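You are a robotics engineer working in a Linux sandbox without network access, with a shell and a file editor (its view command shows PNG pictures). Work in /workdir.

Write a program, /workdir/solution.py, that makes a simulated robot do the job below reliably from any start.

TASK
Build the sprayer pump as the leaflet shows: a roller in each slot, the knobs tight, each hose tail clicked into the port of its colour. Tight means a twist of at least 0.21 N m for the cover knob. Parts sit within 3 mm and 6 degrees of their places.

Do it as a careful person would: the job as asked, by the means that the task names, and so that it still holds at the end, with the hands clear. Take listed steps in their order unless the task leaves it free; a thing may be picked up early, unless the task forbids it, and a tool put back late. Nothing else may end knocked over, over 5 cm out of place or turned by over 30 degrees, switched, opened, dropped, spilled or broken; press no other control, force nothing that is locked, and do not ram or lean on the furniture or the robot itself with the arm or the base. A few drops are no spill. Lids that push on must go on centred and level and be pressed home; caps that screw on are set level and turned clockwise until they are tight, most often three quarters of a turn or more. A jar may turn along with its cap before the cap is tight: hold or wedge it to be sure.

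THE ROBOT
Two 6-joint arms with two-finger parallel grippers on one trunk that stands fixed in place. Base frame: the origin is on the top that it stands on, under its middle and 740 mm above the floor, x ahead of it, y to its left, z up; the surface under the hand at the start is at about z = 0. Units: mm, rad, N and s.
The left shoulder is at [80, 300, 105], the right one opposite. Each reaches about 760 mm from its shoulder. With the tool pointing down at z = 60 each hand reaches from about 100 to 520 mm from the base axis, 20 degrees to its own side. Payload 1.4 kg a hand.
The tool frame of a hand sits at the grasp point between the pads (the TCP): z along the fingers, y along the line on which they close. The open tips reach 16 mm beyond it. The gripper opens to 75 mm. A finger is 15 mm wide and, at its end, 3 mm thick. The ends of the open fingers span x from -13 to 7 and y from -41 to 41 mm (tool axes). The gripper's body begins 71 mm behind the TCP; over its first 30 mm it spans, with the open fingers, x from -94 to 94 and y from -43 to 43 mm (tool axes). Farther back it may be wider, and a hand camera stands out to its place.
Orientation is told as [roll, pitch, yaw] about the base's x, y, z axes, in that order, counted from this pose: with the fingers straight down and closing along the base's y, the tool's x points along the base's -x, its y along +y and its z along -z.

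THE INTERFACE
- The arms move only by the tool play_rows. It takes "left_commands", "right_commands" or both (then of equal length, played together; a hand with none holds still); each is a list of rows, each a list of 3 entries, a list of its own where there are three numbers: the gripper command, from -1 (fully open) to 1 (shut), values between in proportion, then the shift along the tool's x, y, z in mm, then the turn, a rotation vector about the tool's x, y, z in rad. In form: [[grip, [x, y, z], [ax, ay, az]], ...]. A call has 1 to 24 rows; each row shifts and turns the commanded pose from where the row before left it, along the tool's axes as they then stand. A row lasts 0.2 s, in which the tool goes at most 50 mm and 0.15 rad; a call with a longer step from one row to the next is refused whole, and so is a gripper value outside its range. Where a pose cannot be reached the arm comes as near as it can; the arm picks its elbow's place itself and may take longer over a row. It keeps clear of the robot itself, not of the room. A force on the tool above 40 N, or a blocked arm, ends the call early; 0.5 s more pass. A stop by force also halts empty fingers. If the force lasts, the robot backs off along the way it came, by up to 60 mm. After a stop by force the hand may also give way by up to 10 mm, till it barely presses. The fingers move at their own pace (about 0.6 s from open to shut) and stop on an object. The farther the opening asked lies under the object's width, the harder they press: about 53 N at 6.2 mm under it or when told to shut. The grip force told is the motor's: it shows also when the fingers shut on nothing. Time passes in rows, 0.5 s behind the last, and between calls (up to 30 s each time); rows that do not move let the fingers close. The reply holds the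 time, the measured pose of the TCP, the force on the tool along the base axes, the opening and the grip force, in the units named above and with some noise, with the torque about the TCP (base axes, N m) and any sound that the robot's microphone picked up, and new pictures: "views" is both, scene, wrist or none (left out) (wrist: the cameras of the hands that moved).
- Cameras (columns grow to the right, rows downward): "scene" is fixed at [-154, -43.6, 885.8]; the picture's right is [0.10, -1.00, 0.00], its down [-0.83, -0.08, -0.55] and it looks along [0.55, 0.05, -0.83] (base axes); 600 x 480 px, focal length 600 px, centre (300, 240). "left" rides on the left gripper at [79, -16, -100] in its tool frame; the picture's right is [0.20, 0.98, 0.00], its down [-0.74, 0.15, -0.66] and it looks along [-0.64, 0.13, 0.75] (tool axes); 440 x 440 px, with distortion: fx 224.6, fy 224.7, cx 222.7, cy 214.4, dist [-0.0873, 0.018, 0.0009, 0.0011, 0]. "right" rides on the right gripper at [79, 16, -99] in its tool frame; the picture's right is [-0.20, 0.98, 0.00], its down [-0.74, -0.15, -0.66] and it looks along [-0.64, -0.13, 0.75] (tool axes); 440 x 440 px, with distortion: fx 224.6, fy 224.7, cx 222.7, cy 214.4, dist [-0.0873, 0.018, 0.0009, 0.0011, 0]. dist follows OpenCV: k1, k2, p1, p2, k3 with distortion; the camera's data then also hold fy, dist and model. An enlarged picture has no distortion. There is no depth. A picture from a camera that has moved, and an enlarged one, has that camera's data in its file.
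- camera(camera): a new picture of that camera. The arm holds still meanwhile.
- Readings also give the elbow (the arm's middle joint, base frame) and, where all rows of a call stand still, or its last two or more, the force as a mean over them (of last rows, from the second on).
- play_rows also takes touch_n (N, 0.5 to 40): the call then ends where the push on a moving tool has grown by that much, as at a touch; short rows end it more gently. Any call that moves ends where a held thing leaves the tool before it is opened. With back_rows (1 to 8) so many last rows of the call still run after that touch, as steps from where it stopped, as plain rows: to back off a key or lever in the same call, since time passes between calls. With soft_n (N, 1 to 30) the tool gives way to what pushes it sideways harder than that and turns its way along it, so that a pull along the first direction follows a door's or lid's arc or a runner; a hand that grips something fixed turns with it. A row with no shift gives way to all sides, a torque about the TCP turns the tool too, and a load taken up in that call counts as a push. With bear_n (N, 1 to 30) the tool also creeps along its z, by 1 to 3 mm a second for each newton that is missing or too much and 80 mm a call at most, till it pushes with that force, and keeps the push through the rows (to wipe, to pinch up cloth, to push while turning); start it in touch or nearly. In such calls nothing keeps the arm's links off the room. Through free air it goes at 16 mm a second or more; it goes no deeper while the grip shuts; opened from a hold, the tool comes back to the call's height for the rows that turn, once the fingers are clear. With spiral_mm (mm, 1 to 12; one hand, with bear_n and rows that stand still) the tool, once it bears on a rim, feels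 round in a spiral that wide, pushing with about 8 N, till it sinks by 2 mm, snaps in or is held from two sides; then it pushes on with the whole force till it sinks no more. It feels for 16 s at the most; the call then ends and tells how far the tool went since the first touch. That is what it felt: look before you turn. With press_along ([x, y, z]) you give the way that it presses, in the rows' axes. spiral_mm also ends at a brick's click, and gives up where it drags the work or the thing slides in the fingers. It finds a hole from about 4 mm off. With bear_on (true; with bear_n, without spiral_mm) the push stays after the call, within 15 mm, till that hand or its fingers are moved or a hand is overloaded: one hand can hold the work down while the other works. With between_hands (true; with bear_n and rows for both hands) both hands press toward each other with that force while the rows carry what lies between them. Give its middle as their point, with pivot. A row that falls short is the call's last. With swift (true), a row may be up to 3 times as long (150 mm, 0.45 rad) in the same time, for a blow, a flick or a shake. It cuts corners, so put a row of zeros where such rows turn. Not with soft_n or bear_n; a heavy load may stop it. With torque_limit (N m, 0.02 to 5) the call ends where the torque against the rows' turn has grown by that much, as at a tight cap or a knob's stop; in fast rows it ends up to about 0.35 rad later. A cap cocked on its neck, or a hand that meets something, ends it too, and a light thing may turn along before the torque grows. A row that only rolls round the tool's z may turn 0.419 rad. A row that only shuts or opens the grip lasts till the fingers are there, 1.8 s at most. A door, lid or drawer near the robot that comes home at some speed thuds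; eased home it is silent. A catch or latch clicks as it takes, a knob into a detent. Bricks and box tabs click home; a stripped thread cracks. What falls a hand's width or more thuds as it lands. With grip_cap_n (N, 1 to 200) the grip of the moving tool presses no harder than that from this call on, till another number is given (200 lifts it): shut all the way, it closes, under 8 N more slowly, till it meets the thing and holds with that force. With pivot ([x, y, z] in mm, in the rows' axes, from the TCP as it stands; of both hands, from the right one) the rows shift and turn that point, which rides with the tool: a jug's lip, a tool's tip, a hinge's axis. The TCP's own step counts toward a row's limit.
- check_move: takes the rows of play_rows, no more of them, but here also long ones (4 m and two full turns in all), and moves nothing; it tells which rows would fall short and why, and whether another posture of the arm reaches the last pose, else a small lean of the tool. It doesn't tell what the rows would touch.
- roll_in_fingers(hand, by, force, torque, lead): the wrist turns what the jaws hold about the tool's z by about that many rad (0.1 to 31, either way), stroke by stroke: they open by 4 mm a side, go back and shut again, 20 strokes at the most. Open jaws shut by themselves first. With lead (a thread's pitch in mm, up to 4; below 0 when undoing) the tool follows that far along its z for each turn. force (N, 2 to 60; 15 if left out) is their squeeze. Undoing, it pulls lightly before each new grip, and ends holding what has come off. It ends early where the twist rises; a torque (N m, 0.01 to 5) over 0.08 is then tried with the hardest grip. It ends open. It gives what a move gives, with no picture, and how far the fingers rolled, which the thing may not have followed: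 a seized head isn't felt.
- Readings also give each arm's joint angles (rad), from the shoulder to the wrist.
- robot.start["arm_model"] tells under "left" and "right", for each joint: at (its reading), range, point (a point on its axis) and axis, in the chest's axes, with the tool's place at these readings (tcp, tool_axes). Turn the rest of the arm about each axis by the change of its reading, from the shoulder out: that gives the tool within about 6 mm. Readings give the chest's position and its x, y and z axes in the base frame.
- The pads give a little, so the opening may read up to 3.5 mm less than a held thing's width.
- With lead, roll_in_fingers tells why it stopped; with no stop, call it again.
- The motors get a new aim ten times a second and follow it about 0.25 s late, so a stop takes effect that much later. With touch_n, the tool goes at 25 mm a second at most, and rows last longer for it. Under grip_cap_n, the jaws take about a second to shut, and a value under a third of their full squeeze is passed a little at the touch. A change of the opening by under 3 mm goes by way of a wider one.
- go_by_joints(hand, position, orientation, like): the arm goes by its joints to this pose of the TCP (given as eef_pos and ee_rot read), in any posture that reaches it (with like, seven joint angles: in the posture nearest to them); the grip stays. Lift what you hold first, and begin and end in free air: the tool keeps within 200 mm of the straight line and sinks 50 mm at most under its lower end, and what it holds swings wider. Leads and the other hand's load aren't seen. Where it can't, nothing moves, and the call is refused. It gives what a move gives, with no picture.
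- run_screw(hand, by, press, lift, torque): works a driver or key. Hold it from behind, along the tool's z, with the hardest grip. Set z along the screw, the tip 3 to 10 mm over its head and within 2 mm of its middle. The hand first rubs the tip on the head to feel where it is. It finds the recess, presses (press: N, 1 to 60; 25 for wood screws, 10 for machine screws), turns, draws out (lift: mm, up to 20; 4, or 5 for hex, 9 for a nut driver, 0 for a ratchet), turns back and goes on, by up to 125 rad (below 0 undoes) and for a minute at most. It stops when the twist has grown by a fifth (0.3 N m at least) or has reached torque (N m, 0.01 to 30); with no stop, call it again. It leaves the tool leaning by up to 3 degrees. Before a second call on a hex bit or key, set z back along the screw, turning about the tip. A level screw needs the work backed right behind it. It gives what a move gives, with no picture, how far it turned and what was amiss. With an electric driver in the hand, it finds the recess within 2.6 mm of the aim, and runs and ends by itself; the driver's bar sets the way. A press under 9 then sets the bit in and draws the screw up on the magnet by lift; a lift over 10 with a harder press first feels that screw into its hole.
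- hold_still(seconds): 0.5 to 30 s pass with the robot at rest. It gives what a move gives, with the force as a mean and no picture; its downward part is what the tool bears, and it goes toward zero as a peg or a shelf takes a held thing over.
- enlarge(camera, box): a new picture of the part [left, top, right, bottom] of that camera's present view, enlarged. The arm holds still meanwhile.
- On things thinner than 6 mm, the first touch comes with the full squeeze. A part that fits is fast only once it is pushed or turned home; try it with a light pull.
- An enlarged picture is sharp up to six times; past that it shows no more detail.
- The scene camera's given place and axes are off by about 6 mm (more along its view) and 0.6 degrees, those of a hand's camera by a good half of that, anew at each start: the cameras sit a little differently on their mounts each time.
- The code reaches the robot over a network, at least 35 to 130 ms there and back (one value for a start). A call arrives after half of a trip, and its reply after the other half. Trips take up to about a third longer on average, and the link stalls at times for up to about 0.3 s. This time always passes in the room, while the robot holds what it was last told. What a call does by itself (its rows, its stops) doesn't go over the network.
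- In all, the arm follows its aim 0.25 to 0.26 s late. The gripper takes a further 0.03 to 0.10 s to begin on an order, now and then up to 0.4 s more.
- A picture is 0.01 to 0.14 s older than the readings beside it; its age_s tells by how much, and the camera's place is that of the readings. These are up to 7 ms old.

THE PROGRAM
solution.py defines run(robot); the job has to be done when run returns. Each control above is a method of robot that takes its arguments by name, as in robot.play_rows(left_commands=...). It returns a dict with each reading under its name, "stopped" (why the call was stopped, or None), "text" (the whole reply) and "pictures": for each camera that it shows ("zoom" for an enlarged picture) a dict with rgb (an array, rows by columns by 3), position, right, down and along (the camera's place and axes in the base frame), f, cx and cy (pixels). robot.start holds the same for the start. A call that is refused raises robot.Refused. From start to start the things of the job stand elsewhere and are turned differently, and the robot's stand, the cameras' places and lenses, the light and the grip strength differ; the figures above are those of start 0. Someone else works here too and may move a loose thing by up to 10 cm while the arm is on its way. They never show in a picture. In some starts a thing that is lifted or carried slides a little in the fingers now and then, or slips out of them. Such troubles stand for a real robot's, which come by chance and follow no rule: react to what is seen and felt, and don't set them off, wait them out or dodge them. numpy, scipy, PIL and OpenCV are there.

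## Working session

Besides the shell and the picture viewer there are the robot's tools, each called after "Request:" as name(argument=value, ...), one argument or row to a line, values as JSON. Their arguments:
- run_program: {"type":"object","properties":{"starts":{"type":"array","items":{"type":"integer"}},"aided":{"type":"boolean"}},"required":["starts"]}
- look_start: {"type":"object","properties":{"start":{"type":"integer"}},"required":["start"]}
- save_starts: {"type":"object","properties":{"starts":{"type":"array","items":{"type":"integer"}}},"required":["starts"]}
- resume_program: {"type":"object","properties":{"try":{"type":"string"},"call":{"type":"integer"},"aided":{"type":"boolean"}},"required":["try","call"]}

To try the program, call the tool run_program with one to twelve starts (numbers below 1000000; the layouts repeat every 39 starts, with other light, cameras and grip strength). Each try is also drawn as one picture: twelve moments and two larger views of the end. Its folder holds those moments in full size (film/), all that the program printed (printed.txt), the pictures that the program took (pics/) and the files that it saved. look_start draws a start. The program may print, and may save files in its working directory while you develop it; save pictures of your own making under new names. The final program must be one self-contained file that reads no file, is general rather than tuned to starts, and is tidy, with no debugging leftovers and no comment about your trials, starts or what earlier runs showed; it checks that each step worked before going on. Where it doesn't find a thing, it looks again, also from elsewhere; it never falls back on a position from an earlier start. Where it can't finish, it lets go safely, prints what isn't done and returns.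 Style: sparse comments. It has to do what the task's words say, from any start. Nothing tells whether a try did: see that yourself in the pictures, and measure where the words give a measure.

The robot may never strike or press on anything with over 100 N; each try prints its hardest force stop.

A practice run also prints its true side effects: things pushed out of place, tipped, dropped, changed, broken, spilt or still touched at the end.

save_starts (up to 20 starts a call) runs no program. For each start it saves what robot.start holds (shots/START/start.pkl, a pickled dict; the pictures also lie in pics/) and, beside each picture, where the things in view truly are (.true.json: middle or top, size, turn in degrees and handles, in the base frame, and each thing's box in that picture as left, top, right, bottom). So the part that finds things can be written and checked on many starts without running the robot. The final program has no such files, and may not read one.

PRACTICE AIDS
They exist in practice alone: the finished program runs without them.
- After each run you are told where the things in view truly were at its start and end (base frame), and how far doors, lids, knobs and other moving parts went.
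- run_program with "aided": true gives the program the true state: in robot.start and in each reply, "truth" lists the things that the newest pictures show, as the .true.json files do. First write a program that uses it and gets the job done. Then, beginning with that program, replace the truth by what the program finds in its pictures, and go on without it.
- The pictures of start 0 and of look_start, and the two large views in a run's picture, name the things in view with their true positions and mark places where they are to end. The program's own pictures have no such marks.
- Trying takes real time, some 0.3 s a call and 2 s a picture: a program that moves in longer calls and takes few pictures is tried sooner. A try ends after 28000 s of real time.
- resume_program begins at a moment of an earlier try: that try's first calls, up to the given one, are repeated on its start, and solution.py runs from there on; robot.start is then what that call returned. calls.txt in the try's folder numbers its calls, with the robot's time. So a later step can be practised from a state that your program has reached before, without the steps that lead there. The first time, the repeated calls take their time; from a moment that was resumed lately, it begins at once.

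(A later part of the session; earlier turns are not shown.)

```bash
cd /workdir && ls && wc -l src/*.py dev/*.py && cat solution.py && cat build.sh
```

```text
build.sh
dev
mont.py
pics
runs
shots
solution.py
src
start0
tmp
    88 src/a_geom.py
   181 src/b_shapes.py
   125 src/c_vision.py
   226 src/d_arm.py
   344 src/e_job.py
   964 dev/core.py
   109 dev/dbg.py
   106 dev/lib0.py
    37 dev/m_cover.py
    36 dev/m_fing.py
    33 dev/m_pump.py
    37 dev/m_rotor.py
    57 dev/m_small.py
     4 dev/p1.py
     8 dev/p2.py
     8 dev/t1.py
    11 dev/t10.py
    16 dev/t11.py
    11 dev/t2.py
    19 dev/t3.py
    24 dev/t4.py
     7 dev/t5.py
    20 dev/t6.py
    25 dev/t7.py
    18 dev/t8.py
    37 dev/t9.py
     5 dev/v1.py
    12 dev/v2.py
    16 dev/v3.py
    96 dev/vis0.py
  2680 total
import sys; sys.path.insert(0,'/workdir/dev')
from dbg import *
def run(robot):
    job=restore(robot,'/workdir/runs/017_start0/ck_survey.pkl'); arm=job.arm
    job.fit_rotor(); tr(job,'rotor'); checkpoint(job,'rotor')
    for i in (4,5,3,0,2,1):
        job.fit_roller(i); arm.look(50*UP,55); checkpoint(job,'roller%d'%i)
    tr(job,'rotor','roller')
#!/bin/bash
cd /workdir; cat src/*.py > dev/core.py
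```

```bash
cd /workdir && cat src/a_geom.py src/b_shapes.py src/c_vision.py
```

```text
"""Builds the sprayer pump with the left arm, guided by its hand camera.

All poses are 4x4 matrices in the pump's frame: z up, x from the green port to
the red one, y from the bore towards the yellow post. Lengths are in mm.
"""
from collections import namedtuple
from functools import partial

import cv2
import numpy as np
from numpy.linalg import inv, norm
from scipy.optimize import least_squares
from scipy.spatial.transform import Rotation

PI = np.pi
UP = np.array([0.0, 0.0, 1.0])
DOWNWARD = np.diag([-1.0, 1.0, -1.0])


class Failure(Exception):
    pass


# ---------------------------------------------------------------- geometry

def rot(vector):
    return cv2.Rodrigues(np.array(vector, float))[0]


def frame(place=(0, 0, 0), turn=(0, 0, 0)):
    pose = np.eye(4)
    pose[:3, :3] = turn if np.ndim(turn) == 2 else rot(turn)
    pose[:3, 3] = place
    return pose


def upright(place, yaw=0.0):
    return frame(place, UP * yaw)


def raised(pose, height):
    return frame(UP * height) @ pose


def moved(pose, points):
    return np.asarray(points, float) @ pose[:3, :3].T + pose[:3, 3]


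def turn_of(pose):
    return Rotation.from_matrix(pose[:3, :3]).as_rotvec()


def twist_of(pose):
    return np.r_[pose[:3, 3], turn_of(pose)]


def yaw_of(pose):
    return np.arctan2(pose[1, 0], pose[0, 0])


def lean_of(pose):
    return np.arccos(np.clip(pose[2, 2], -1, 1))


def wrap(angle, period=2 * PI):
    return (angle + period / 2) % period - period / 2


def heading(angle):
    return np.stack([np.cos(angle), np.sin(angle), 0 * angle], -1)


def hand_pose(place, yaw, tilt):
    """Fingers down, leaning forward by `tilt`, with the camera trailing."""
    return frame(place, rot(UP * yaw) @ rot([0, -tilt, 0]) @ DOWNWARD)


def distance_to_post(points, eye, post):
    """How near the sight lines from `points` pass an upright cylinder's axis."""
    x, y, _, low, high = post
    rays, start = eye - points, points[:, :2] - (x, y)
    rise = np.maximum(rays[:, 2], 1e-6)
    first, last = np.maximum((low - points[:, 2]) / rise, 0), (high - points[:, 2]) / rise
    nearest = -(start * rays[:, :2]).sum(1) / ((rays[:, :2] ** 2).sum(1) + 1e-9)
    gap = norm(start + rays[:, :2] * np.clip(nearest, first, last)[:, None], axis=1)
    return np.where(last > first, gap, np.inf)


# ---------------------------------------------------------------- shapes

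# Weights on log(r, g, b) that are higher inside an edge than outside it.
HUES = dict(any=(0, 0, 0), blue=(-1, 0, 1), warm=(1, 0, -1), red=(1, -1, 0), unred=(-1, 1, 0),
            green=(-.5, 1, -.5), ungreen=(.5, -1, .5), yellow=(.5, .5, -1),
            pale=(0, 0, 1), light=(.33, .34, .33), dark=(-.33, -.34, -.33))
NEAR, FAR = 1, -1

BOARD, FLOOR, RIM, PORT, STUD = 14.0, 34.6, 66.2, 56.6, 85.0
AXLE = np.array([0.0, -5.0, 0.0])
STUDS = 55 * heading(np.radians([90, 210, 330]))
PORTS = dict(green=np.array([-86.0, 0, 0]), red=np.array([86.0, 0, 0]))


class Outline:
    """The edges of a thing that show from `eye`, in the thing's own frame."""

    def __init__(self, eye):
        self.eye = eye
        self.rows = np.zeros((0, 13))

    def facing(self, points, out):
        sight = (self.eye - points)[..., :2]
        return (sight * out[..., :2]).sum(-1) / (norm(sight, axis=-1) + 1e-9)

    def add(self, points, along, out, hue, contrast, side=0, beyond=0.0):
        rows = np.zeros((len(points), 13))
        rows[:, :3], rows[:, 3:6], rows[:, 6:9], rows[:, 9:] = points, along, out, (*HUES[hue], contrast)
        if side:
            rows = rows[self.facing(points, rows[:, 6:9]) * side > beyond]
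        self.rows = np.vstack([self.rows, rows])

    def ring(self, centre, z, radius, count, *look, span=(0, 2 * PI)):
        angles = span[0] + (np.arange(count) + .5) / count * (span[1] - span[0])
        out = heading(angles)
        self.add(np.r_[centre[:2], z] + radius * out, np.cross(UP, out), out, *look)

    def line(self, start, end, out, count, *look):
        start, step = np.array(start, float), np.subtract(end, start)
        self.add(start + np.outer((np.arange(count) + .5) / count, step), step / norm(step), out, *look)

    def flanks(self, centre, low, high, radius, count, *look):
        sight = self.eye[:2] - centre[:2]
        spread = np.arccos(min(1, radius / norm(sight)))
        for out in heading(np.arctan2(sight[1], sight[0]) + np.array([-spread, spread])):
            foot = np.r_[centre[:2], 0] + radius * out
            self.line(foot + low * UP, foot + high * UP, out, count, *look)

    def hide(self, post):
        self.rows = self.rows[distance_to_post(self.rows[:, :3], self.eye, post) > post[2]]


MID = np.zeros(3)


def pump_shape(o):
    for hue, port in PORTS.items():
        o.ring(port, 56.44, 14.88, 40, hue, .25, FAR)
        o.ring(port, 56.76, 8.44, 30, 'un' + hue, .25, NEAR)
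    for x in (-1, 1):
        o.line((109.1 * x, -30, 22), (109.1 * x, 30, 22), (x, 0, 0), 10, 'blue', .3)
        for y in (-1, 1):
            o.line((55 * x, 49.1 * y, 22), (92 * x, 49.1 * y, 22), (0, y, 0), 6, 'blue', .3)
    o.flanks(STUDS[0], 35, 60, 9.5, 8, 'yellow', .2)
    o.hide((0, 0, 49, 22, RIM))
    o.ring(MID, 66.0, 37.86, 90, 'warm', .2)
    o.ring(MID, 66.4, 47.7, 60, 'blue', .3, FAR, .1)
    for stud in STUDS:
        o.flanks(stud, 75, 82, 4, 5, 'any', .5)
        o.ring(stud, 84.86, 3.18, 14, 'any', .5, FAR, .2)


def empty_pump_shape(o):
    pump_shape(o)
    o.ring(AXLE, FLOOR, 8.56, 30, 'dark', .15)


def rotor_shape(o):
    top, foot, radius, slot = -51.6, -81.9, 32.5, 8.5
    reach, gap = np.sqrt(radius ** 2 - slot ** 2), np.arcsin(slot / radius) + .04
    for angle in np.arange(6) * PI / 3:
        out, across = heading(angle), heading(angle + PI / 2)
        vane = (angle + gap, angle + PI / 3 - gap)
        o.ring(MID, top, radius, 8, 'any', .3, FAR, span=vane)
        o.ring(MID, foot, radius, 8, 'any', .3, NEAR, .1, span=vane)
        o.ring(24 * out, top, slot, 12, 'any', .3, NEAR, span=(angle + PI / 2, angle + 1.5 * PI))
        for side in (-across, across):
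            corner = reach * out + slot * side
            o.line(24 * out + slot * side + top * UP, corner - out + top * UP, -side, 4, 'any', .3, FAR)
            o.line(corner + (foot + 2) * UP, corner + (top - 2) * UP, corner / radius, 6, 'any', .3, NEAR)
    o.hide((0, 0, 9.5, top, 2))
    o.flanks(MID, -48, -3, 8, 14, 'any', .3)
    o.ring(MID, -1, 7.7, 24, 'any', .3, FAR, .1)


def seated_rotor_shape(o):
    top, radius, slot = -51.6, 32.5, 8.5
    reach, gap = np.sqrt(radius ** 2 - slot ** 2), np.arcsin(slot / radius) + .04
    for angle in np.arange(6) * PI / 3:
        out, across = heading(angle), heading(angle + PI / 2)
        o.ring(MID, top, radius, 8, 'light', .1, FAR, span=(angle + gap, angle + PI / 3 - gap))
        o.ring(24 * out, top, slot, 12, 'dark', .1, NEAR, span=(angle + PI / 2, angle + 1.5 * PI))
        for side in (-across, across):
            start = 24 * out + slot * side + top * UP
            o.line(start, start + (reach - 25) * out, -side, 6, 'light', .1, FAR, -.3)
    o.hide((0, 0, 9.5, top, 2))
    o.flanks(MID, -46, -3, 8, 10, 'any', .3)


def cover_shape(o):
    top, foot = -14.9, -22.95
    for stud, angle in zip(STUDS - AXLE, np.radians([90, 210, 330])):
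        edge, ear = (angle + .27, angle + 2 * PI / 3 - .27), (angle - PI / 2, angle + PI / 2)
        o.ring(-AXLE, top, 47.9, 22, 'any', .3, FAR, span=edge)
        o.ring(-AXLE, foot, 47.9, 22, 'any', .3, NEAR, .1, span=edge)
        o.ring(stud, top, 9.9, 14, 'any', .3, FAR, span=ear)
        o.ring(stud, foot, 9.9, 14, 'any', .3, NEAR, .1, span=ear)
        o.ring(stud, top, 4.72, 16, 'any', .3, NEAR)
    for x in (-1, 1):
        o.line((0, 49.85, top), (10 * x, 31.7, top), (.88 * x, .48, 0), 14, 'yellow', .3)
    o.hide((0, 0, 24.5, top, 0))
    o.ring(MID, 0, 22.9, 44, 'any', .2, FAR)
    o.ring(MID, -.1, 16.3, 60, 'dark', .15)


def bearing_shape(o):
    o.ring(MID, 0, 13.44, 50, 'red', .25)
    o.ring(MID, 0, 10.72, 40, 'unred', .25)
    o.ring(MID, -1.08, 16, 30, 'any', .2, FAR, .1)
    o.ring(MID, -18.8, 16, 30, 'any', .2, NEAR, .2)


def knob_shape(o):
    angles = (np.arange(72) + .5) * PI / 36
    radial, radius = heading(angles), (14 + 1.48 * np.cos(6 * angles))[:, None]
    along = np.cross(UP, radial) * radius - 8.9 * np.sin(6 * angles)[:, None] * radial
    along /= norm(along, axis=1)[:, None]
    out, facing = np.cross(along, UP), o.facing(radial, radial)
    for z, shown, side in ((-1.4, facing < 0, FAR), (-12.6, facing > .4, NEAR)):
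        o.add((radius * radial + z * UP)[shown], along[shown], out[shown], 'dark', .2, side, .15)
    o.ring(MID, 0, 5.39, 30, 'warm', .3)
    o.ring(MID, .08, 4.24, 30, 'dark', .3, NEAR, -.3)


def tail_shape(o, hue):
    for out in heading(np.arange(6) * PI / 3):
        start, end = 12 * out - 5.5 * np.cross(UP, out), 12 * out + 5.5 * np.cross(UP, out)
        o.line(start - 31 * UP, end - 31 * UP, out, 8, hue, .25, FAR, .1)
        o.line(start - 40.5 * UP, end - 40.5 * UP, out, 8, hue, .25, NEAR, .2)
    o.hide((0, 0, 9.5, -31, 0))
    o.ring(MID, 0, 6.86, 40, hue, .25, FAR, .2)
    o.ring(MID, -.5, 5.3, 30, 'dark', .15, NEAR)
    o.flanks(MID, -12, -6, 8.3, 5, hue, .25)


def roller_shape(o):
    o.ring(MID, -.8, 7.8, 36, 'light', .1, FAR, .1)
    o.flanks(MID, -18, -3, 8, 10, 'light', .1)


def finger_shape(o, width):
    for s in (-1, 1):
        def at(x, thickness, z):
            return x, s * (width / 2 + thickness), z
        o.line(at(6, .5, 16), at(6, 1.5, 16), (.8, 0, .6), 4, 'any', .3)
        o.line(at(4.87, 2.79, 13), at(4.86, 5.85, -4), (0, s, 0), 14, 'any', .3)
        o.line(at(5.15, 9.07, -18), at(5.18, 16.22, -35), (0, s, 0), 10, 'any', .3)
        if s * o.eye[1] < width / 2 - 8:
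            o.line(at(4, .08, 13.5), at(-2, .08, 13.5), (0, -s, 0), 6, 'any', .3)
            o.line(at(-7.69, -.18, 12), at(-32.8, .98, -15), (0, -s, 0), 14, 'any', .3)


def hand_hulls(width):
    """Convex pieces of the fingers and the gripper's body, in the tool frame."""
    cuts = ((15, -4, 3), (-12, -28, 7.5), (-55, -62, 25))
    hulls = [[(x, s * (width / 2 + t), z) for z, back, thick in cuts[i:i + 2] for x in (5.5, back) for t in (0, thick)]
             for s in (-1, 1) for i in (0, 1)]
    hulls.append([(x, y, z) for x in (-90, 12) for y in (-60, 60) for z in (-52, -100)])
    return [np.array(hull, float) for hull in hulls]


# ---------------------------------------------------------------- vision

def sample(image, pixels):
    pixels = (pixels - .5).astype(np.float32)
    return cv2.remap(image, pixels[..., 0], pixels[..., 1], cv2.INTER_LINEAR, borderMode=cv2.BORDER_REPLICATE)


class View:
    """An undistorted picture, its camera's pose, and what blocks the sight."""

    def __init__(self, picture, camera, hulls=(), posts=()):
        self.camera, self.posts = camera, list(posts)
        self.focal, self.centre = picture['f'], np.array([picture['cx'], picture['cy']])
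        self.rgb = cv2.GaussianBlur(picture['rgb'].astype(np.float32), (0, 0), .8)
        blocked = np.ones(self.rgb.shape[:2], np.uint8)
        blocked[1:-1, 1:-1] = 0
        for hull in hulls:
            cv2.fillConvexPoly(blocked, cv2.convexHull(self.project(hull).astype(np.int32)), 1)
        self.free = 1 - cv2.dilate(blocked, np.ones((7, 7), np.uint8)).astype(np.float32)

    def project(self, points):
        local = moved(inv(self.camera), points)
        return local[..., :2] / np.maximum(local[..., 2:], 1) * self.focal + self.centre

    def scale(self, pose):
        return self.focal / max(moved(inv(self.camera), pose[:3, 3])[2], 1)

    def outline(self, shape, pose):
        outline = Outline(moved(inv(pose), self.camera[:3, 3]))
        shape(outline)
        rows = outline.rows
        for post in self.posts:
            rows = rows[distance_to_post(moved(pose, rows[:, :3]), self.camera[:3, 3], post) > post[2]]
        return rows

    def match(self, shape, pose, reach):
        """Seeks each visible outline point's edge within `reach` pixels across it."""
        rows = self.outline(shape, pose)
        if len(rows):
            rows = rows[sample(self.free, self.project(moved(pose, rows[:, :3]))[None])[0] > .5]
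        if not len(rows):
            return np.zeros((0, 3)), np.zeros((0, 2)), np.zeros((0, 2)), 0
        points = rows[:, :3]
        pixels, ahead, outside = (self.project(moved(pose, points + .1 * step))
                                  for step in (0, rows[:, 3:6], rows[:, 6:9]))
        normals = (ahead - pixels)[:, ::-1] * (1, -1)
        normals *= (np.sign((normals * (outside - pixels)).sum(1)) / (norm(normals, axis=1) + 1e-12))[:, None]
        offsets = np.arange(-reach - 3, reach + 3.01, .5)
        profile = sample(self.rgb, pixels[:, None] + normals[:, None] * offsets[:, None])
        slope = norm(profile[:, 6:-4] - profile[:, 4:-6], axis=2)
        tint = (np.log(profile + 8) * rows[:, None, 9:12]).sum(2)
        contrast = np.where(rows[:, 9:12].any(1)[:, None], tint[:, :-10] - tint[:, 10:], slope / 10) / rows[:, 12:]
        offsets, mid = offsets[6:-6], slope[:, 1:-1]
        peak = (mid >= slope[:, :-2]) & (mid > slope[:, 2:]) & (contrast[:, 1:-1] > 1)
        merit = peak * np.minimum(contrast[:, 1:-1], 3) * np.sqrt(mid) * np.exp(-(offsets / reach) ** 2)
        best, found = merit.argmax(1), merit.max(1) > 0
        a, b, c = (slope[np.arange(len(best)), best + k] for k in range(3))
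        shift = offsets[best] + .25 * np.clip((a - c) / np.minimum(a - 2 * b + c, -1e-6), -1, 1)
        return points[found], (pixels + normals * shift[:, None])[found], normals[found], len(points)

    def search(self, shape, pose, radius, yaws=(0,)):
        """Slides and turns the shape in its own plane; gives (merit, pose), best first."""
        step = max(2.5 / self.scale(pose), radius / 16)
        steps = np.arange(-(radius // step), radius // step + 1) * step
        grid = np.stack(np.meshgrid(steps, steps, [0.0]), -1).reshape(-1, 3)
        tints = np.log(cv2.GaussianBlur(self.rgb, (0, 0), .4 * step * self.scale(pose)) + 8)
        results = []
        for yaw in yaws:
            turned = pose @ upright(MID, yaw)
            rows = self.outline(shape, turned)
            rows = rows[::1 + len(rows) // 120]
            if len(rows) < 8:
                continue
            shifts = (grid @ pose[:3, :3].T)[:, None]
            inner, outer = (self.project(moved(turned, rows[:, :3] + s * step * rows[:, 6:9]) + shifts) for s in (-1, 1))
            change = sample(tints, inner) - sample(tints, outer)
            contrast = np.where(rows[:, 9:12].any(1), (change * rows[:, 9:12]).sum(2), norm(change, axis=2) / 2)
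            free = sample(self.free, (inner + outer) / 2)
            merit = (np.clip(contrast / (2 * rows[:, 12]), -.3, 1) * free).sum(1) / np.maximum(free.sum(1), .6 * len(rows))
            results.append((merit.max(), frame(shifts[merit.argmax(), 0]) @ turned))
        return sorted(results, key=lambda result: -result[0])

    def on_level(self, pixel, height):
        ray = self.camera[:3, :3] @ np.r_[(pixel - self.centre) / self.focal, 1]
        return self.camera[:3, 3] + ray * (height - self.camera[2, 3]) / min(ray[2], -.05)

    def blobs(self, hue, size, height):
        """Places at a height where a patch of that hue and size stands out, clearest first."""
        small, free = (cv2.resize(image, None, fx=.25, fy=.25, interpolation=cv2.INTER_AREA) for image in (self.rgb, self.free))
        tint = np.log(small + 8) @ np.float32(HUES[hue])
        sigma = size * self.scale(frame(self.on_level(np.array(self.free.shape) / 2, height))) / 4
        inner, outer = (cv2.GaussianBlur(tint * free, (0, 0), s) / (cv2.GaussianBlur(free, (0, 0), s) + 1e-3)
                        for s in (sigma, 2 * sigma))
        strength = (inner - outer) * free
        peaks = np.argwhere((strength == cv2.dilate(strength, np.ones((5, 5)))) & (strength > .02))
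        return [self.on_level(4 * peak[::-1] + 2, height) for peak in sorted(peaks, key=lambda p: -strength[tuple(p)])]


Fit = namedtuple('Fit', 'pose share count')


def fit(sights, prior, spread, start=None, reach=2.5):
    """Refines a pose on (view, shape) pairs. `spread` is the prior's (xy, z, lean, yaw)."""
    pose = prior if start is None else start
    stiffness = np.array(spread, float)[[0, 0, 1, 2, 2, 3]] ** -2.0
    for fraction in (1, .7, .45, .25, 0, 0):
        spans = [max(3, round(fraction * reach * view.scale(pose))) for view, _ in sights]
        matches = [view.match(shape, pose, span) for (view, shape), span in zip(sights, spans)]
        for _ in range(3):
            normal, pull, count = np.diag(stiffness), stiffness * twist_of(inv(prior) @ pose), 0
            for (view, _), (points, pixels, normals, _), span in zip(sights, matches, spans):
                seen = inv(view.camera) @ pose
                local, now = moved(seen, points), view.project(moved(pose, points))
                miss = ((now - pixels) * normals).sum(1)
                push = np.c_[view.focal * normals, -((now - view.centre) * normals).sum(1)] / local[:, 2:] @ seen[:3, :3]
                slopes = np.c_[push, np.cross(points, push)]
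                weights = 1 / (1 + (miss / (.3 * span)) ** 2) ** 2 * min(1, (3 / span) ** 2)
                normal += slopes.T @ (slopes * weights[:, None])
                pull += slopes.T @ (weights * miss)
                count += (np.abs(miss) < 1).sum()
            step = -np.linalg.solve(normal, pull)
            pose = pose @ frame(step[:3], step[3:])
    return Fit(pose, count / max(1, sum(match[3] for match in matches)), count)
```

```bash
cd /workdir && cat src/d_arm.py
```

```text
# ---------------------------------------------------------------- arm

BACKLASH = np.array([.0024, .0003, .0003, .001, .0015, .0012])


def camera_pose(picture):
    axes = np.stack([picture['right'], picture['down'], picture['along']], 1)
    return frame(picture['position'], Rotation.from_matrix(axes).as_matrix())


class Arm:
    """One arm, with a model of where its tool truly is for given joint readings."""

    def __init__(self, robot, hand):
        self.robot, self.hand, self.reply = robot, hand, robot.start
        model, chest = robot.start['arm_model'][hand], np.array(robot.start['chest position'])
        self.used = norm(model['axis'], axis=1) > .5
        self.home, self.limits, self.axes, self.points = (
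            np.array(model[key], float)[self.used] for key in ('at', 'range', 'axis', 'point'))
        self.axes /= norm(self.axes, axis=1)[:, None]
        self.points += chest
        self.rest = frame(model['tcp'] + chest, Rotation.from_matrix(np.transpose(model['tool_axes'])).as_matrix())
        self.lens = {key: robot.start['pictures'][hand][key] for key in ('f', 'cx', 'cy', 'dist')}
        self.size = robot.start['pictures'][hand]['rgb'].shape[0]
        self.told_mount = self.mount = inv(self.told()) @ camera_pose(robot.start['pictures'][hand])
        self.shots = 1
        self.base, self.flange = np.eye(4), np.eye(4)
        self.offsets, self.backlash, self.side = np.zeros(6), np.zeros(6), np.zeros(6)
        self.angles, self.grip = self.home, -1.0
        self.take_stock(True)

    def read(self, name):
        return self.reply[f'{self.hand}_{name}']

    def told(self):
        return frame(self.read('eef_pos'), Rotation.from_euler('xyz', self.read('ee_rot')).as_matrix() @ DOWNWARD)

    def take_stock(self, stopped):
        """Tracks the motors, and the side of its backlash on which each one lies."""
        angles = np.array(self.read('joint angles'))[self.used]
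        self.side, self.angles = np.clip(self.side + (angles - self.angles) / .0025, -1, 1), angles
        self.motors = self.solve(self.told(), angles, self.chain)
        if stopped:
            self.aim, self.goal, self.trim = self.told(), self.joints, self.motors - self.joints

    def chain(self, joints):
        pose, axes, points = np.eye(4), np.zeros((6, 3)), np.zeros((6, 3))
        for i, angle in enumerate(joints - self.home):
            axes[i], points[i] = pose[:3, :3] @ self.axes[i], moved(pose, self.points[i])
            turn = rot(self.axes[i] * angle)
            pose = pose @ frame(self.points[i] - turn @ self.points[i], turn)
        return pose @ self.rest, axes, points

    def true_chain(self, joints):
        pose, axes, points = self.chain(joints + self.offsets)
        return self.base @ pose @ self.flange, axes @ self.base[:3, :3].T, moved(self.base, points)

    def solve(self, target, joints=None, chain=None):
        joints = self.goal if joints is None else joints
        for _ in range(30):
            pose, axes, points = (chain or self.true_chain)(joints)
            miss = np.r_[target[:3, 3] - pose[:3, 3], 200 * turn_of(target @ inv(pose))]
            if np.abs(miss).max() < .005:
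                return joints
            slopes = np.c_[np.cross(axes, pose[:3, 3] - points), 200 * axes]
            step = np.linalg.solve(slopes @ slopes.T + 4 * np.eye(6), slopes @ miss)
            joints = joints + step * min(1, .4 / np.abs(step).max())
        return np.full(6, np.nan)

    def reach(self, target):
        """The joints for a pose, found from a posture that faces it."""
        joints = self.home.copy()
        pose, axes, _ = self.true_chain(joints)
        joints[0] += axes[0, 2] * wrap(self.bearing(target[:3, 3]) - self.bearing(pose[:3, 3]))
        return self.solve(target, joints)

    def can_reach(self, target):
        """In reach, off the joint limits, and with the elbow bent enough for fine work."""
        joints = self.reach(target)
        return bool(np.all((joints > self.limits[:, 0] + .08) & (joints < self.limits[:, 1] - .08))) and joints[2] > .8

    def bearing(self, place):
        away = place - moved(self.base, self.points[0])
        return np.arctan2(away[1], away[0])

    def eased(self, target):
        """The pose, leaning outward just as much as the wrist needs."""
        axis = heading(self.bearing(target[:3, 3]) - PI / 2)
        for lean in np.arange(0, 1, .03):
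            pose = frame(target[:3, 3], rot(axis * lean) @ target[:3, :3])
            if self.can_reach(pose):
                return pose
        raise Failure('a place is out of reach')

    @property
    def joints(self):
        return self.motors - self.backlash * self.side

    @property
    def tool(self):
        return self.true_chain(self.joints)[0]

    @property
    def width(self):
        return self.read('grip_width')

    @property
    def force(self):
        return self.base[:3, :3] @ self.read('force')

    def play(self, path, **options):
        """Runs through joint goals, one a row. False if the robot stopped short."""
        if not np.isfinite(path).all():
            raise Failure('a move is out of reach')
        for first in range(0, len(path), 24):
            rows, aim = [], self.aim
            for joints in path[first:first + 24]:
                pose = self.chain(joints + self.trim)[0]
                step, aim = twist_of(inv(aim) @ pose), pose
                rows.append([self.grip, step[:3].tolist(), step[3:].tolist()])
            self.reply = self.robot.play_rows(**{f'{self.hand}_commands': rows}, **options)
            self.aim, self.goal = aim, joints
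            stopped = bool(self.reply['stopped']) or 'approached as far as' in self.reply['text']
            self.take_stock(stopped)
            if stopped:
                return False
        return True

    def sweep(self, *targets):
        """Goes through poses by the joints, starting and ending gently."""
        path = [self.goal]
        for target in targets:
            start, end = path[-1], self.reach(target)
            if not np.isfinite(end).all():
                raise Failure('a place is out of reach')
            poses = [self.chain(joints)[0] for joints in np.linspace(start, end, 7)]
            steps = np.array([twist_of(inv(a) @ b) for a, b in zip(poses, poses[1:])])
            rows = 6 * 1.57 * max(norm(steps[:, :3], axis=1).max() / 40, norm(steps[:, 3:], axis=1).max() / .11)
            path += [start + (end - start) * (1 - np.cos(s)) / 2 for s in np.linspace(0, PI, int(rows) + 2)[1:]]
        self.trim = np.zeros(6)
        return self.play(path + path[-1:])

    def slide(self, target, pace=12.0, **options):
        """Goes straight to a pose, by `pace` mm a row at most."""
        start = self.true_chain(self.goal)[0]
        shift, turn = target[:3, 3] - start[:3, 3], turn_of(inv(start) @ target)
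        path = [self.goal]
        for s in np.linspace(0, 1, int(max(norm(shift) / pace, norm(turn) / .08)) + 2)[1:]:
            path.append(self.solve(frame(start[:3, 3] + s * shift, start[:3, :3] @ rot(s * turn)), path[-1]))
        return self.play(path[1:], **options)

    def miss(self, point):
        """How far a point of the tool lags behind its goal."""
        return moved(self.true_chain(self.goal)[0], point) - moved(self.tool, point)

    def correct(self, shift, point):
        """Shifts the next moves by the three big joints, whose friction matters least."""
        pose, axes, points = self.true_chain(self.joints)
        slopes = np.cross(axes, moved(pose, point) - points)[:3]
        self.trim = np.clip(self.trim + np.r_[np.linalg.solve(slopes.T, shift), 0, 0, 0], -.06, .06)

    def settle(self, point, within, tries=8):
        """Trims the joints till a point of the tool is near its goal."""
        if norm(turn_of(inv(self.tool) @ self.true_chain(self.goal)[0])) > .015:
            self.trim = np.clip(self.trim + .7 * (self.goal - self.joints), -.06, .06)
            self.play([self.goal])
        for _ in range(tries):
            miss = self.miss(point)
            if norm(miss * (1, 1, .6)) < within:
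                return
            self.correct(.8 * miss, point)
            self.play([self.goal])

    def feel(self, radius, force):
        """Bears down and feels round in a spiral."""
        below = self.solve(raised(self.tool, -5), self.joints)
        along = twist_of(inv(self.chain(self.joints)[0]) @ self.chain(below)[0])[:3]
        self.reply = self.robot.play_rows(**{f'{self.hand}_commands': [[self.grip, [0, 0, 0], [0, 0, 0]]] * 3},
                                          bear_n=force, spiral_mm=radius, press_along=(along / norm(along)).tolist())
        self.take_stock(True)

    def relax(self):
        """Aims at where the tool is, so that it pushes on nothing."""
        self.goal, self.trim = self.joints, self.motors - self.joints
        self.play([self.goal])

    def open_to(self, width):
        self.grip = float(np.clip(1 - width / 37.5, -1, 1))
        self.play([self.goal] * 3)

    def look(self, place=None, radius=0, posts=()):
        """An enlarged picture round a place, or the whole view."""
        half, middle = self.size / 2, np.full(2, self.size / 2)
        if place is not None:
            local = moved(inv(self.tool @ self.mount), place)
            ray, lens = local[:2] / max(local[2], 1), self.lens
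            bend = 1 + lens['dist'][0] * min(ray @ ray, 2) + lens['dist'][1] * min(ray @ ray, 2) ** 2
            half = int(np.clip(lens['f'] * radius / max(local[2], 1), 37, half))
            middle = np.clip(lens['f'] * bend * ray + (lens['cx'], lens['cy']), half, self.size - half).round()
        box = [int(edge) for edge in (*(middle - half), *(middle + half))]
        picture = self.robot.enlarge(camera=self.hand, box=box)['pictures']['zoom']
        self.shots += 1
        drift = twist_of(inv(self.told() @ self.told_mount) @ camera_pose(picture)) / self.shots
        self.told_mount = self.told_mount @ frame(drift[:3], drift[3:])
        self.motors = self.solve(camera_pose(picture) @ inv(self.told_mount), self.motors, self.chain)
        tool = self.tool
        return View(picture, tool @ self.mount, [moved(tool, hull) for hull in hand_hulls(self.width)], posts)

    def calibrate(self, sightings):
        """Fits the arm's errors to (motors, backlash sides, true camera pose) sightings."""
        motors, _, camera = sightings[0]
        told = self.chain(motors)[0] @ self.mount @ inv(camera)
        base, rim = inv(upright(told[:3, 3], yaw_of(told))), frame(RIM * UP)
        spread = np.r_[[30] * 3, .01, .01, .2, [.06] * 6, BACKLASH * .5 + .0004, [1] * 3, [.006] * 3]

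        def misses(scaled):
            x = scaled * spread
            self.base, self.flange = base @ frame(x[:3], x[3:6]), frame(x[18:21], x[21:])
            self.offsets, self.backlash = x[6:12], BACKLASH + x[12:18]
            errors = [twist_of(inv(rim) @ self.true_chain(motors - self.backlash * side)[0] @ self.mount @ inv(camera) @ rim)
                      for motors, side, camera in sightings]
            errors = np.array(errors) / np.repeat([.4, .002], 3)
            return np.r_[(errors / (1 + (errors / 4) ** 2) ** .25).ravel(), scaled]

        return misses(least_squares(misses, np.zeros(24), max_nfev=20).x)[:-24].reshape(-1, 6)
```

```bash
cd /workdir && cat src/e_job.py
```

```text
# ---------------------------------------------------------------- parts

# Each part's frame sits in the middle of its top. top: that height on the board; seated: in the pump;
# depth: how far down the fingertips reach; period: its symmetry; bulk: enclosing cylinders
# (radius, low, high); patch: its (hue, size, z) from afar; edges: outline points that prove it.
Part = namedtuple('Part', 'name count shape top seated width depth period bulk patch edges')
ROTOR = Part('rotor', 1, rotor_shape, 106, 116.5, 16, 30, PI / 3,
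             ((33, -82, -51), (8.5, -92, 0)), ('dark', 18, -66), 70)
ROLLER = Part('roller', 6, roller_shape, 45, 65.6, 16, 9, 0, ((8.5, -31, 0),), ('pale', 6, -9), 25)
COVER = Part('cover', 1, cover_shape, 51, 89.3, 46, 11, 2 * PI,
             ((53, -25, -15), (23.5, -15, 0)), ('blue', 15, -13), 110)
BEARING = Part('bearing', 1, bearing_shape, 34, 94.3, 32, 9, 0, ((16.5, -20, 0),), ('ungreen', 9, -2), 65)
KNOB = Part('knob', 3, knob_shape, 38, 98.3, 28, 11, PI / 3, ((16.5, -24, 0),), ('dark', 9, -6), 50)
TAILS = {hue: Part(f'{hue} hose tail', 1, partial(tail_shape, hue=hue), 72, 97.3, 16.5, 27, PI / 3,
                   ((14.5, -41, -31), (9, -58, 0)), (hue, 9, -27), 40) for hue in PORTS}
PARTS = (ROTOR, ROLLER, COVER, BEARING, KNOB, *TAILS.values())
HOUSING = [(0, 0, 48, 0, RIM), *((x, y, 4.5, 0, STUD) for x, y, _ in STUDS),
           *((x, y, 10, 0, RIM) for x, y, _ in STUDS), *((x, y, 15.5, 0, PORT) for x, y, _ in PORTS.values())]
TIP = 16.0


class Thing:
    def __init__(self, part, pose):
        self.part, self.pose = part, pose

    @property
    def place(self):
        return self.pose[:3, 3]

    @property
    def length(self):
        return -min(low for _, low, _ in self.part.bulk)

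    @property
    def posts(self):
        centres = [moved(self.pose, UP * (low + high) / 2) for _, low, high in self.part.bulk]
        return [(x, y, radius, z - (high - low) / 2, z + (high - low) / 2)
                for (x, y, z), (radius, low, high) in zip(centres, self.part.bulk)]


def grasp_of(part, yaw, tilt):
    """The tool's pose in the part's frame."""
    return hand_pose(-part.depth * UP, yaw, tilt) @ frame(-TIP * UP)


def clearance(tool, width, posts):
    corners = np.array(hand_hulls(width)[:4])
    shares = np.linspace(0, 1, 8)[:, None, None, None]
    rims = np.concatenate([corners, (corners + corners[:, [2, 3, 0, 1, 6, 7, 4, 5]]) / 2], 1)
    fingers = shares * rims[:, [0, 1, 2, 3, 8, 9]] + (1 - shares) * rims[:, [4, 5, 6, 7, 12, 13]]
    body = np.stack(np.meshgrid(np.linspace(-94, 94, 15), np.linspace(-43, 43, 7), -68), -1)
    points, posts = moved(tool, np.r_[fingers.reshape(-1, 1, 3), body.reshape(-1, 1, 3)]), np.array(posts)
    return np.maximum(norm(points[..., :2] - posts[:, :2], axis=2) - posts[:, 2], points[..., 2] - posts[:, 4]).min()


def seek(view, part, place, radius, yaws=None):
    """The best fit of an upright part near a place."""
    yaws = np.arange(0, part.period + 1e-6, .2) if yaws is None else yaws
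    finds = [find for find in view.search(part.shape, upright(place), radius, yaws)[:2] if find[0] > .22]
    fits = [fit([(view, part.shape)], pose, (5, 3, .02, .15), reach=3) for _, pose in finds]
    return max(fits, key=lambda found: found.count, default=Fit(upright(place), 0, 0))


def proven(found, part):
    return found.share > .62 and found.count >= part.edges


# ---------------------------------------------------------------- the job

def park(arm):
    """Lifts the idle hand and swings it to its own side."""
    foot, bearing = arm.points[0] * (1, 1, 0), arm.bearing(arm.tool[:3, 3])
    arm.sweep(*(arm.eased(hand_pose(foot + 200 * heading(yaw) + 260 * UP, yaw, 0))
                for yaw in (bearing, .35 * np.sign(foot[1]))))


class Job:
    def __init__(self, robot):
        self.robot, self.arm = robot, Arm(robot, 'left')
        self.loose, self.fitted = [], []
        self.held, self.hold, self.pump = None, np.eye(4), np.eye(4)

    def lookout(self, bearing, radius=290, height=200):
        arm = self.arm
        foot = moved(arm.base, arm.points[0]) * (1, 1, 0)
        return arm.eased(hand_pose(foot + radius * heading(bearing) + height * UP, bearing, 0))

    def sighting(self, view, finds):
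        fits = [fit([(view, empty_pump_shape)], pose, (10, 10, .06, .1), reach=7)
                for _, pose in sorted(finds, key=lambda find: -find[0])[:2]]
        best = max(fits, key=lambda found: found.count, default=None)
        if best and best.share > .62 and best.count > 130:
            pump = fit([(view, empty_pump_shape)], best.pose, (10, 10, .1, .1), reach=1.5).pose
            return [(self.arm.motors, self.arm.side, inv(pump) @ view.camera)]
        return []

    def find_pump(self):
        arm = self.arm
        for radius in (290, 220):
            for bearing in np.array([-.6, -.2, -1., .2, -1.4]):
                arm.sweep(self.lookout(bearing, radius))
                view = arm.look()
                for place in view.blobs('blue', 35, 40)[:3]:
                    finds = view.search(empty_pump_shape, upright(place * (1, 1, 0)), 60, np.arange(48) * PI / 24)
                    sightings = self.sighting(view, finds)
                    if sightings:
                        return arm.calibrate(sightings)
        raise Failure('the pump housing was not found')

    def calibrate(self):
        """Looks at the pump from all round, and at the fingertips, to learn the arm's errors."""
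        arm, sightings, fingers = self.arm, [], []
        bearing = arm.bearing(MID)
        for turn, tilt, back, side, height in (
                (0, .2, 20, 0, 185), (0, .3, 0, -20, 150), (-.6, .15, 10, 50, 150), (-1.3, .1, 0, 0, 160),
                (-.7, .3, -30, -50, 170), (0, 0, 90, -70, 150), (0, .1, 70, 70, 135), (0, .4, -30, 90, 190),
                (.6, .3, -20, 50, 165), (1.3, .1, 0, 0, 150), (.6, .1, 20, -50, 140), (0, 0, 40, 0, 125)):
            place = -back * heading(bearing + turn) + side * heading(bearing + PI / 2) + height * UP
            arm.sweep(arm.eased(hand_pose(place, bearing + turn, tilt)))
            view = arm.look(45 * UP, 125)
            sightings += self.sighting(view, view.search(empty_pump_shape, np.eye(4), 24, (-.1, 0, .1)))
            if sightings:
                arm.calibrate(sightings)
            if abs(turn) > .5 and side <= 0:
                fingers += [self.finger_sight(width) for width in (20, 75)]
        if len(sightings) < 6:
            raise Failure('the pump housing was not seen well enough')
        self.find_fingers(fingers)
        arm.calibrate(sightings)

    def finger_sight(self, width):
        arm = self.arm
        arm.open_to(width)
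        view = arm.look(arm.tool[:3, 3], 52)
        view.camera, view.free[5:-5, 5:-5] = arm.mount, 1
        return view, partial(finger_shape, width=arm.width)

    def find_fingers(self, sights):
        starts = [view.search(shape, np.eye(4), 9)[0][1] for view, shape in sights]
        best = max((fit(sights, np.eye(4), (4, 4, .005, .005), start, 2) for start in starts), key=lambda found: found.count)
        if best.share > .4:
            self.arm.mount = inv(best.pose) @ self.arm.mount

    def missing(self, part):
        return part.count - sum(thing.part is part for thing in self.loose + self.fitted)

    def spot(self, view):
        """Takes note of the parts in a view that are not yet known."""
        def free(place, room):
            on_pump = abs(place[0]) < 110 and abs(place[1]) < 50
            return not on_pump and norm(place) < 450 and all(norm((place - thing.place)[:2]) > room for thing in self.loose)

        for part in PARTS:
            hue, size, z = part.patch
            for place in [place for place in view.blobs(hue, size, part.top + z) if free(place, 15)][:part.count + 5]:
                if self.missing(part):
                    found = seek(view, part, place - z * UP, 1.4 * size + 4)
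                    if proven(found, part) and free(found.pose[:3, 3], 15):
                        self.loose.append(Thing(part, upright((*found.pose[:2, 3], part.top), yaw_of(found.pose))))

    def survey(self):
        arm = self.arm
        for radius, turns in ((290, (.45, 0, -.4, -.75, .8)), (350, (.65, .25, -.2, -.6)), (220, (-.7, -.2, .3, .8))):
            for turn in turns:
                if any(map(self.missing, PARTS)):
                    self.travel(self.lookout(arm.bearing(MID) + turn, radius))
                    self.spot(arm.look(moved(arm.tool @ arm.mount, (0, -42, 100)), 54))

    def posts(self, but=None):
        return HOUSING + [post for thing in self.loose + self.fitted if thing is not but for post in thing.posts]

    def screens(self, but=None):
        return [post for thing in self.loose + self.fitted if thing is not but for post in thing.posts]

    def travel(self, target):
        """Goes to a pose, passing over everything on the board."""
        arm = self.arm
        low = moved(self.hold, -self.held.length * UP) if self.held else TIP * UP
        ceiling = max(post[4] for post in self.posts(self.held)) + 22
        ends = [(pose, ceiling - moved(pose, low)[2]) for pose in (arm.tool, target)]
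        if not arm.sweep(*(arm.eased(raised(pose, rise)) for pose, rise in ends if rise > 0), target):
            raise Failure('the arm was stopped on its way')

    def holds(self, thing, pose, rise, tilt, gap):
        """The (cost, yaw) of each way to stand at a part's pose and above it."""
        arm, posts, options = self.arm, self.posts(thing), []
        for yaw in np.arange(48) * PI / 24:
            tool = pose @ grasp_of(thing.part, yaw, tilt)
            swing = abs(wrap(yaw_of(pose) + yaw - arm.bearing(pose[:3, 3])))
            room = min(clearance(tool, thing.part.width + more, posts) for more in (0, gap)) if swing < 2.1 else 0
            if room > 1 and arm.can_reach(raised(tool, rise)) and arm.can_reach(tool):
                options.append((swing + max(0, 6 - room), yaw))
        return options

    def plan(self, thing, seat, rise):
        """Chooses a grasp, and the seat turned to suit it, that the arm reaches at both ends."""
        period, plans = thing.part.period, []
        for tilt in np.arange(0, .6, .06):
            starts = self.holds(thing, thing.pose, 22, tilt, 22)
            ends = self.holds(thing, seat, rise, tilt, 8) if starts else []
            plans += [(6 * tilt + start_cost + end_cost, tilt, start, end) for start_cost, start in starts
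                      for end_cost, end in ends if not period or abs(wrap(end - start, period)) < .01]
            if plans and min(plans)[0] < 6 * tilt + .8:
                break
        if not plans:
            raise Failure(f'no way to hold the {thing.part.name}')
        _, tilt, start, end = min(plans)
        return grasp_of(thing.part, start, tilt), seat @ upright(MID, end - start)

    def gaze(self, thing):
        radius = max(radius for radius, _, _ in thing.part.bulk)
        return self.arm.look(moved(thing.pose, -.5 * thing.length * UP), .5 * thing.length + radius + 8, self.screens(thing))

    def locate(self, thing, radius):
        turns = np.array([0, -.1, .1] if thing.part.period else [0])
        found = seek(self.gaze(thing), thing.part, thing.place, radius, yaw_of(thing.pose) + turns)
        if proven(found, thing.part):
            thing.pose = upright(found.pose[:3, 3], yaw_of(found.pose))
        return proven(found, thing.part)

    def pick(self, thing, grasp):
        arm, part = self.arm, thing.part
        arm.grip = 1 - min(75, part.width + 22) / 37.5
        self.travel(arm.eased(raised(thing.pose @ grasp, part.depth + 40)))
        if not self.locate(thing, 14):
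            raise Failure('not seen')
        for height in (part.depth + 8, 0):
            arm.slide(arm.eased(raised(thing.pose @ grasp, height)))
            arm.settle(TIP * UP, 1.2)
            if not self.locate(thing, 4):
                raise Failure('not seen')
        if norm((inv(grasp) @ inv(thing.pose) @ arm.tool)[:3, 3]) > 2:
            arm.slide(thing.pose @ grasp)
            arm.settle(TIP * UP, 1.2)
        before = arm.tool
        arm.open_to(0)
        self.held, self.hold = thing, inv(before) @ thing.pose
        self.loose.remove(thing)
        arm.slide(raised(arm.tool, 22), pace=8)
        self.check_hold()

    def check_hold(self):
        thing = self.held
        thing.pose = self.arm.tool @ self.hold
        found = fit([(self.gaze(thing), thing.part.shape)], thing.pose, (1.5, 1.5, .02, .05))
        thing.pose, self.hold = found.pose, inv(self.arm.tool) @ found.pose
        return found

    def check_pump(self):
        if self.held:
            self.held.pose = self.arm.tool @ self.hold
        view = self.arm.look(50 * UP, 120, self.screens() + (self.held.posts if self.held else []))
        found = fit([(view, pump_shape)], self.pump, (3, 2, .01, .02), reach=4)
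        if found.share > .55 and found.count > 50:
            self.pump = found.pose
        return found

    def check_rotor(self):
        rotor = self.fitted[0]
        view = self.arm.look(moved(self.pump, AXLE + RIM * UP), 48, self.screens(rotor) + (self.held.posts if self.held else []))
        found = fit([(view, seated_rotor_shape)], self.pump @ rotor.pose, (.7, .4, .003, .06), reach=3)
        if found.share > .5 and found.count > 30:
            rotor.pose = upright(rotor.place, yaw_of(inv(self.pump) @ found.pose))
        return found

    def bring(self, thing, seat, low, high):
        """Picks a part up and holds it `high` over its seat, which comes back turned to suit the grasp."""
        arm = self.arm
        grasp, end = self.plan(thing, raised(seat, low), high - low)
        self.pick(thing, grasp)
        seat = raised(end, -low)
        self.travel(arm.eased(raised(self.pump @ seat, high + 10) @ inv(self.hold)))
        arm.settle(self.foot, 2.5)
        arm.slide(raised(self.pump @ seat, high) @ inv(self.hold), pace=5)
        self.check_hold()
        self.check_pump()
        return seat

    @property
    def foot(self):
        return moved(self.hold, -self.held.length * UP)

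    def lower(self, seat, until, force=9):
        """Brings the held part down the seat's axis till it is `until` above it, or lands. Gives its height."""
        arm, foot = self.arm, self.foot
        home = self.pump @ seat @ inv(self.hold)
        end = moved(home, foot)
        aimed = moved(arm.true_chain(arm.goal)[0], foot)[2] - end[2]
        rest, last, stalls = min(arm.force[2], 6), np.inf, 0
        while True:
            off, push = moved(arm.tool, foot) - end, arm.force[2] - rest
            stalls, last = (stalls + 1, last) if off[2] > last - .7 else (0, off[2])
            if off[2] < until or stalls > (2 if off[2] < 1.5 else 5) + 3 * (push < force / 2):
                return off[2]
            aimed -= min(np.clip((force - push) / 4, -1, 2.5), off[2] - until + 1)
            arm.correct(-.6 * off * (1, 1, 0), foot)
            arm.play([arm.solve(raised(home, aimed))])

    def release(self, seat):
        arm, thing = self.arm, self.held
        arm.relax()
        arm.open_to(thing.part.width + 8)
        self.held, thing.pose = None, seat
        self.fitted.append(thing)
        arm.slide(arm.eased(raised(arm.tool, thing.part.depth + 10)), pace=6)

    def nearest(self, part):
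        shoulder = moved(self.arm.base, self.arm.points[0])
        return min((thing for thing in self.loose if thing.part is part), key=lambda thing: norm(thing.place - shoulder))

    def fit_rotor(self):
        seat = self.bring(self.nearest(ROTOR), upright(AXLE + ROTOR.seated * UP), 0, 44)
        self.lower(frame(-.4 * AXLE) @ seat, 22)
        self.check_pump()
        self.lower(seat, -2)
        self.release(seat)

    def slot(self, index):
        return upright(moved(self.fitted[0].pose, 24.2 * heading(index * PI / 3)) * (1, 1, 0) + ROLLER.seated * UP)

    def fit_roller(self, index):
        seat = self.bring(self.nearest(ROLLER), self.slot(index), 11.5, 38)
        self.check_rotor()
        seat[:3, 3] = self.slot(index)[:3, 3]
        self.lower(seat, 12.5)
        self.release(seat)

    def fit_cover(self):
        seat = self.bring(self.nearest(COVER), upright(AXLE + COVER.seated * UP), 0, 58)
        self.lower(seat, 28)
        self.check_hold()
        self.check_pump()
        self.lower(seat, -2)
        self.release(seat)

    def fit_bearing(self):
        seat = self.bring(self.nearest(BEARING), upright(AXLE + BEARING.seated * UP), 5.5, 50)
        self.lower(seat, 24)
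        self.check_hold()
        self.check_pump()
        self.lower(seat, 6)
        self.release(seat)
```

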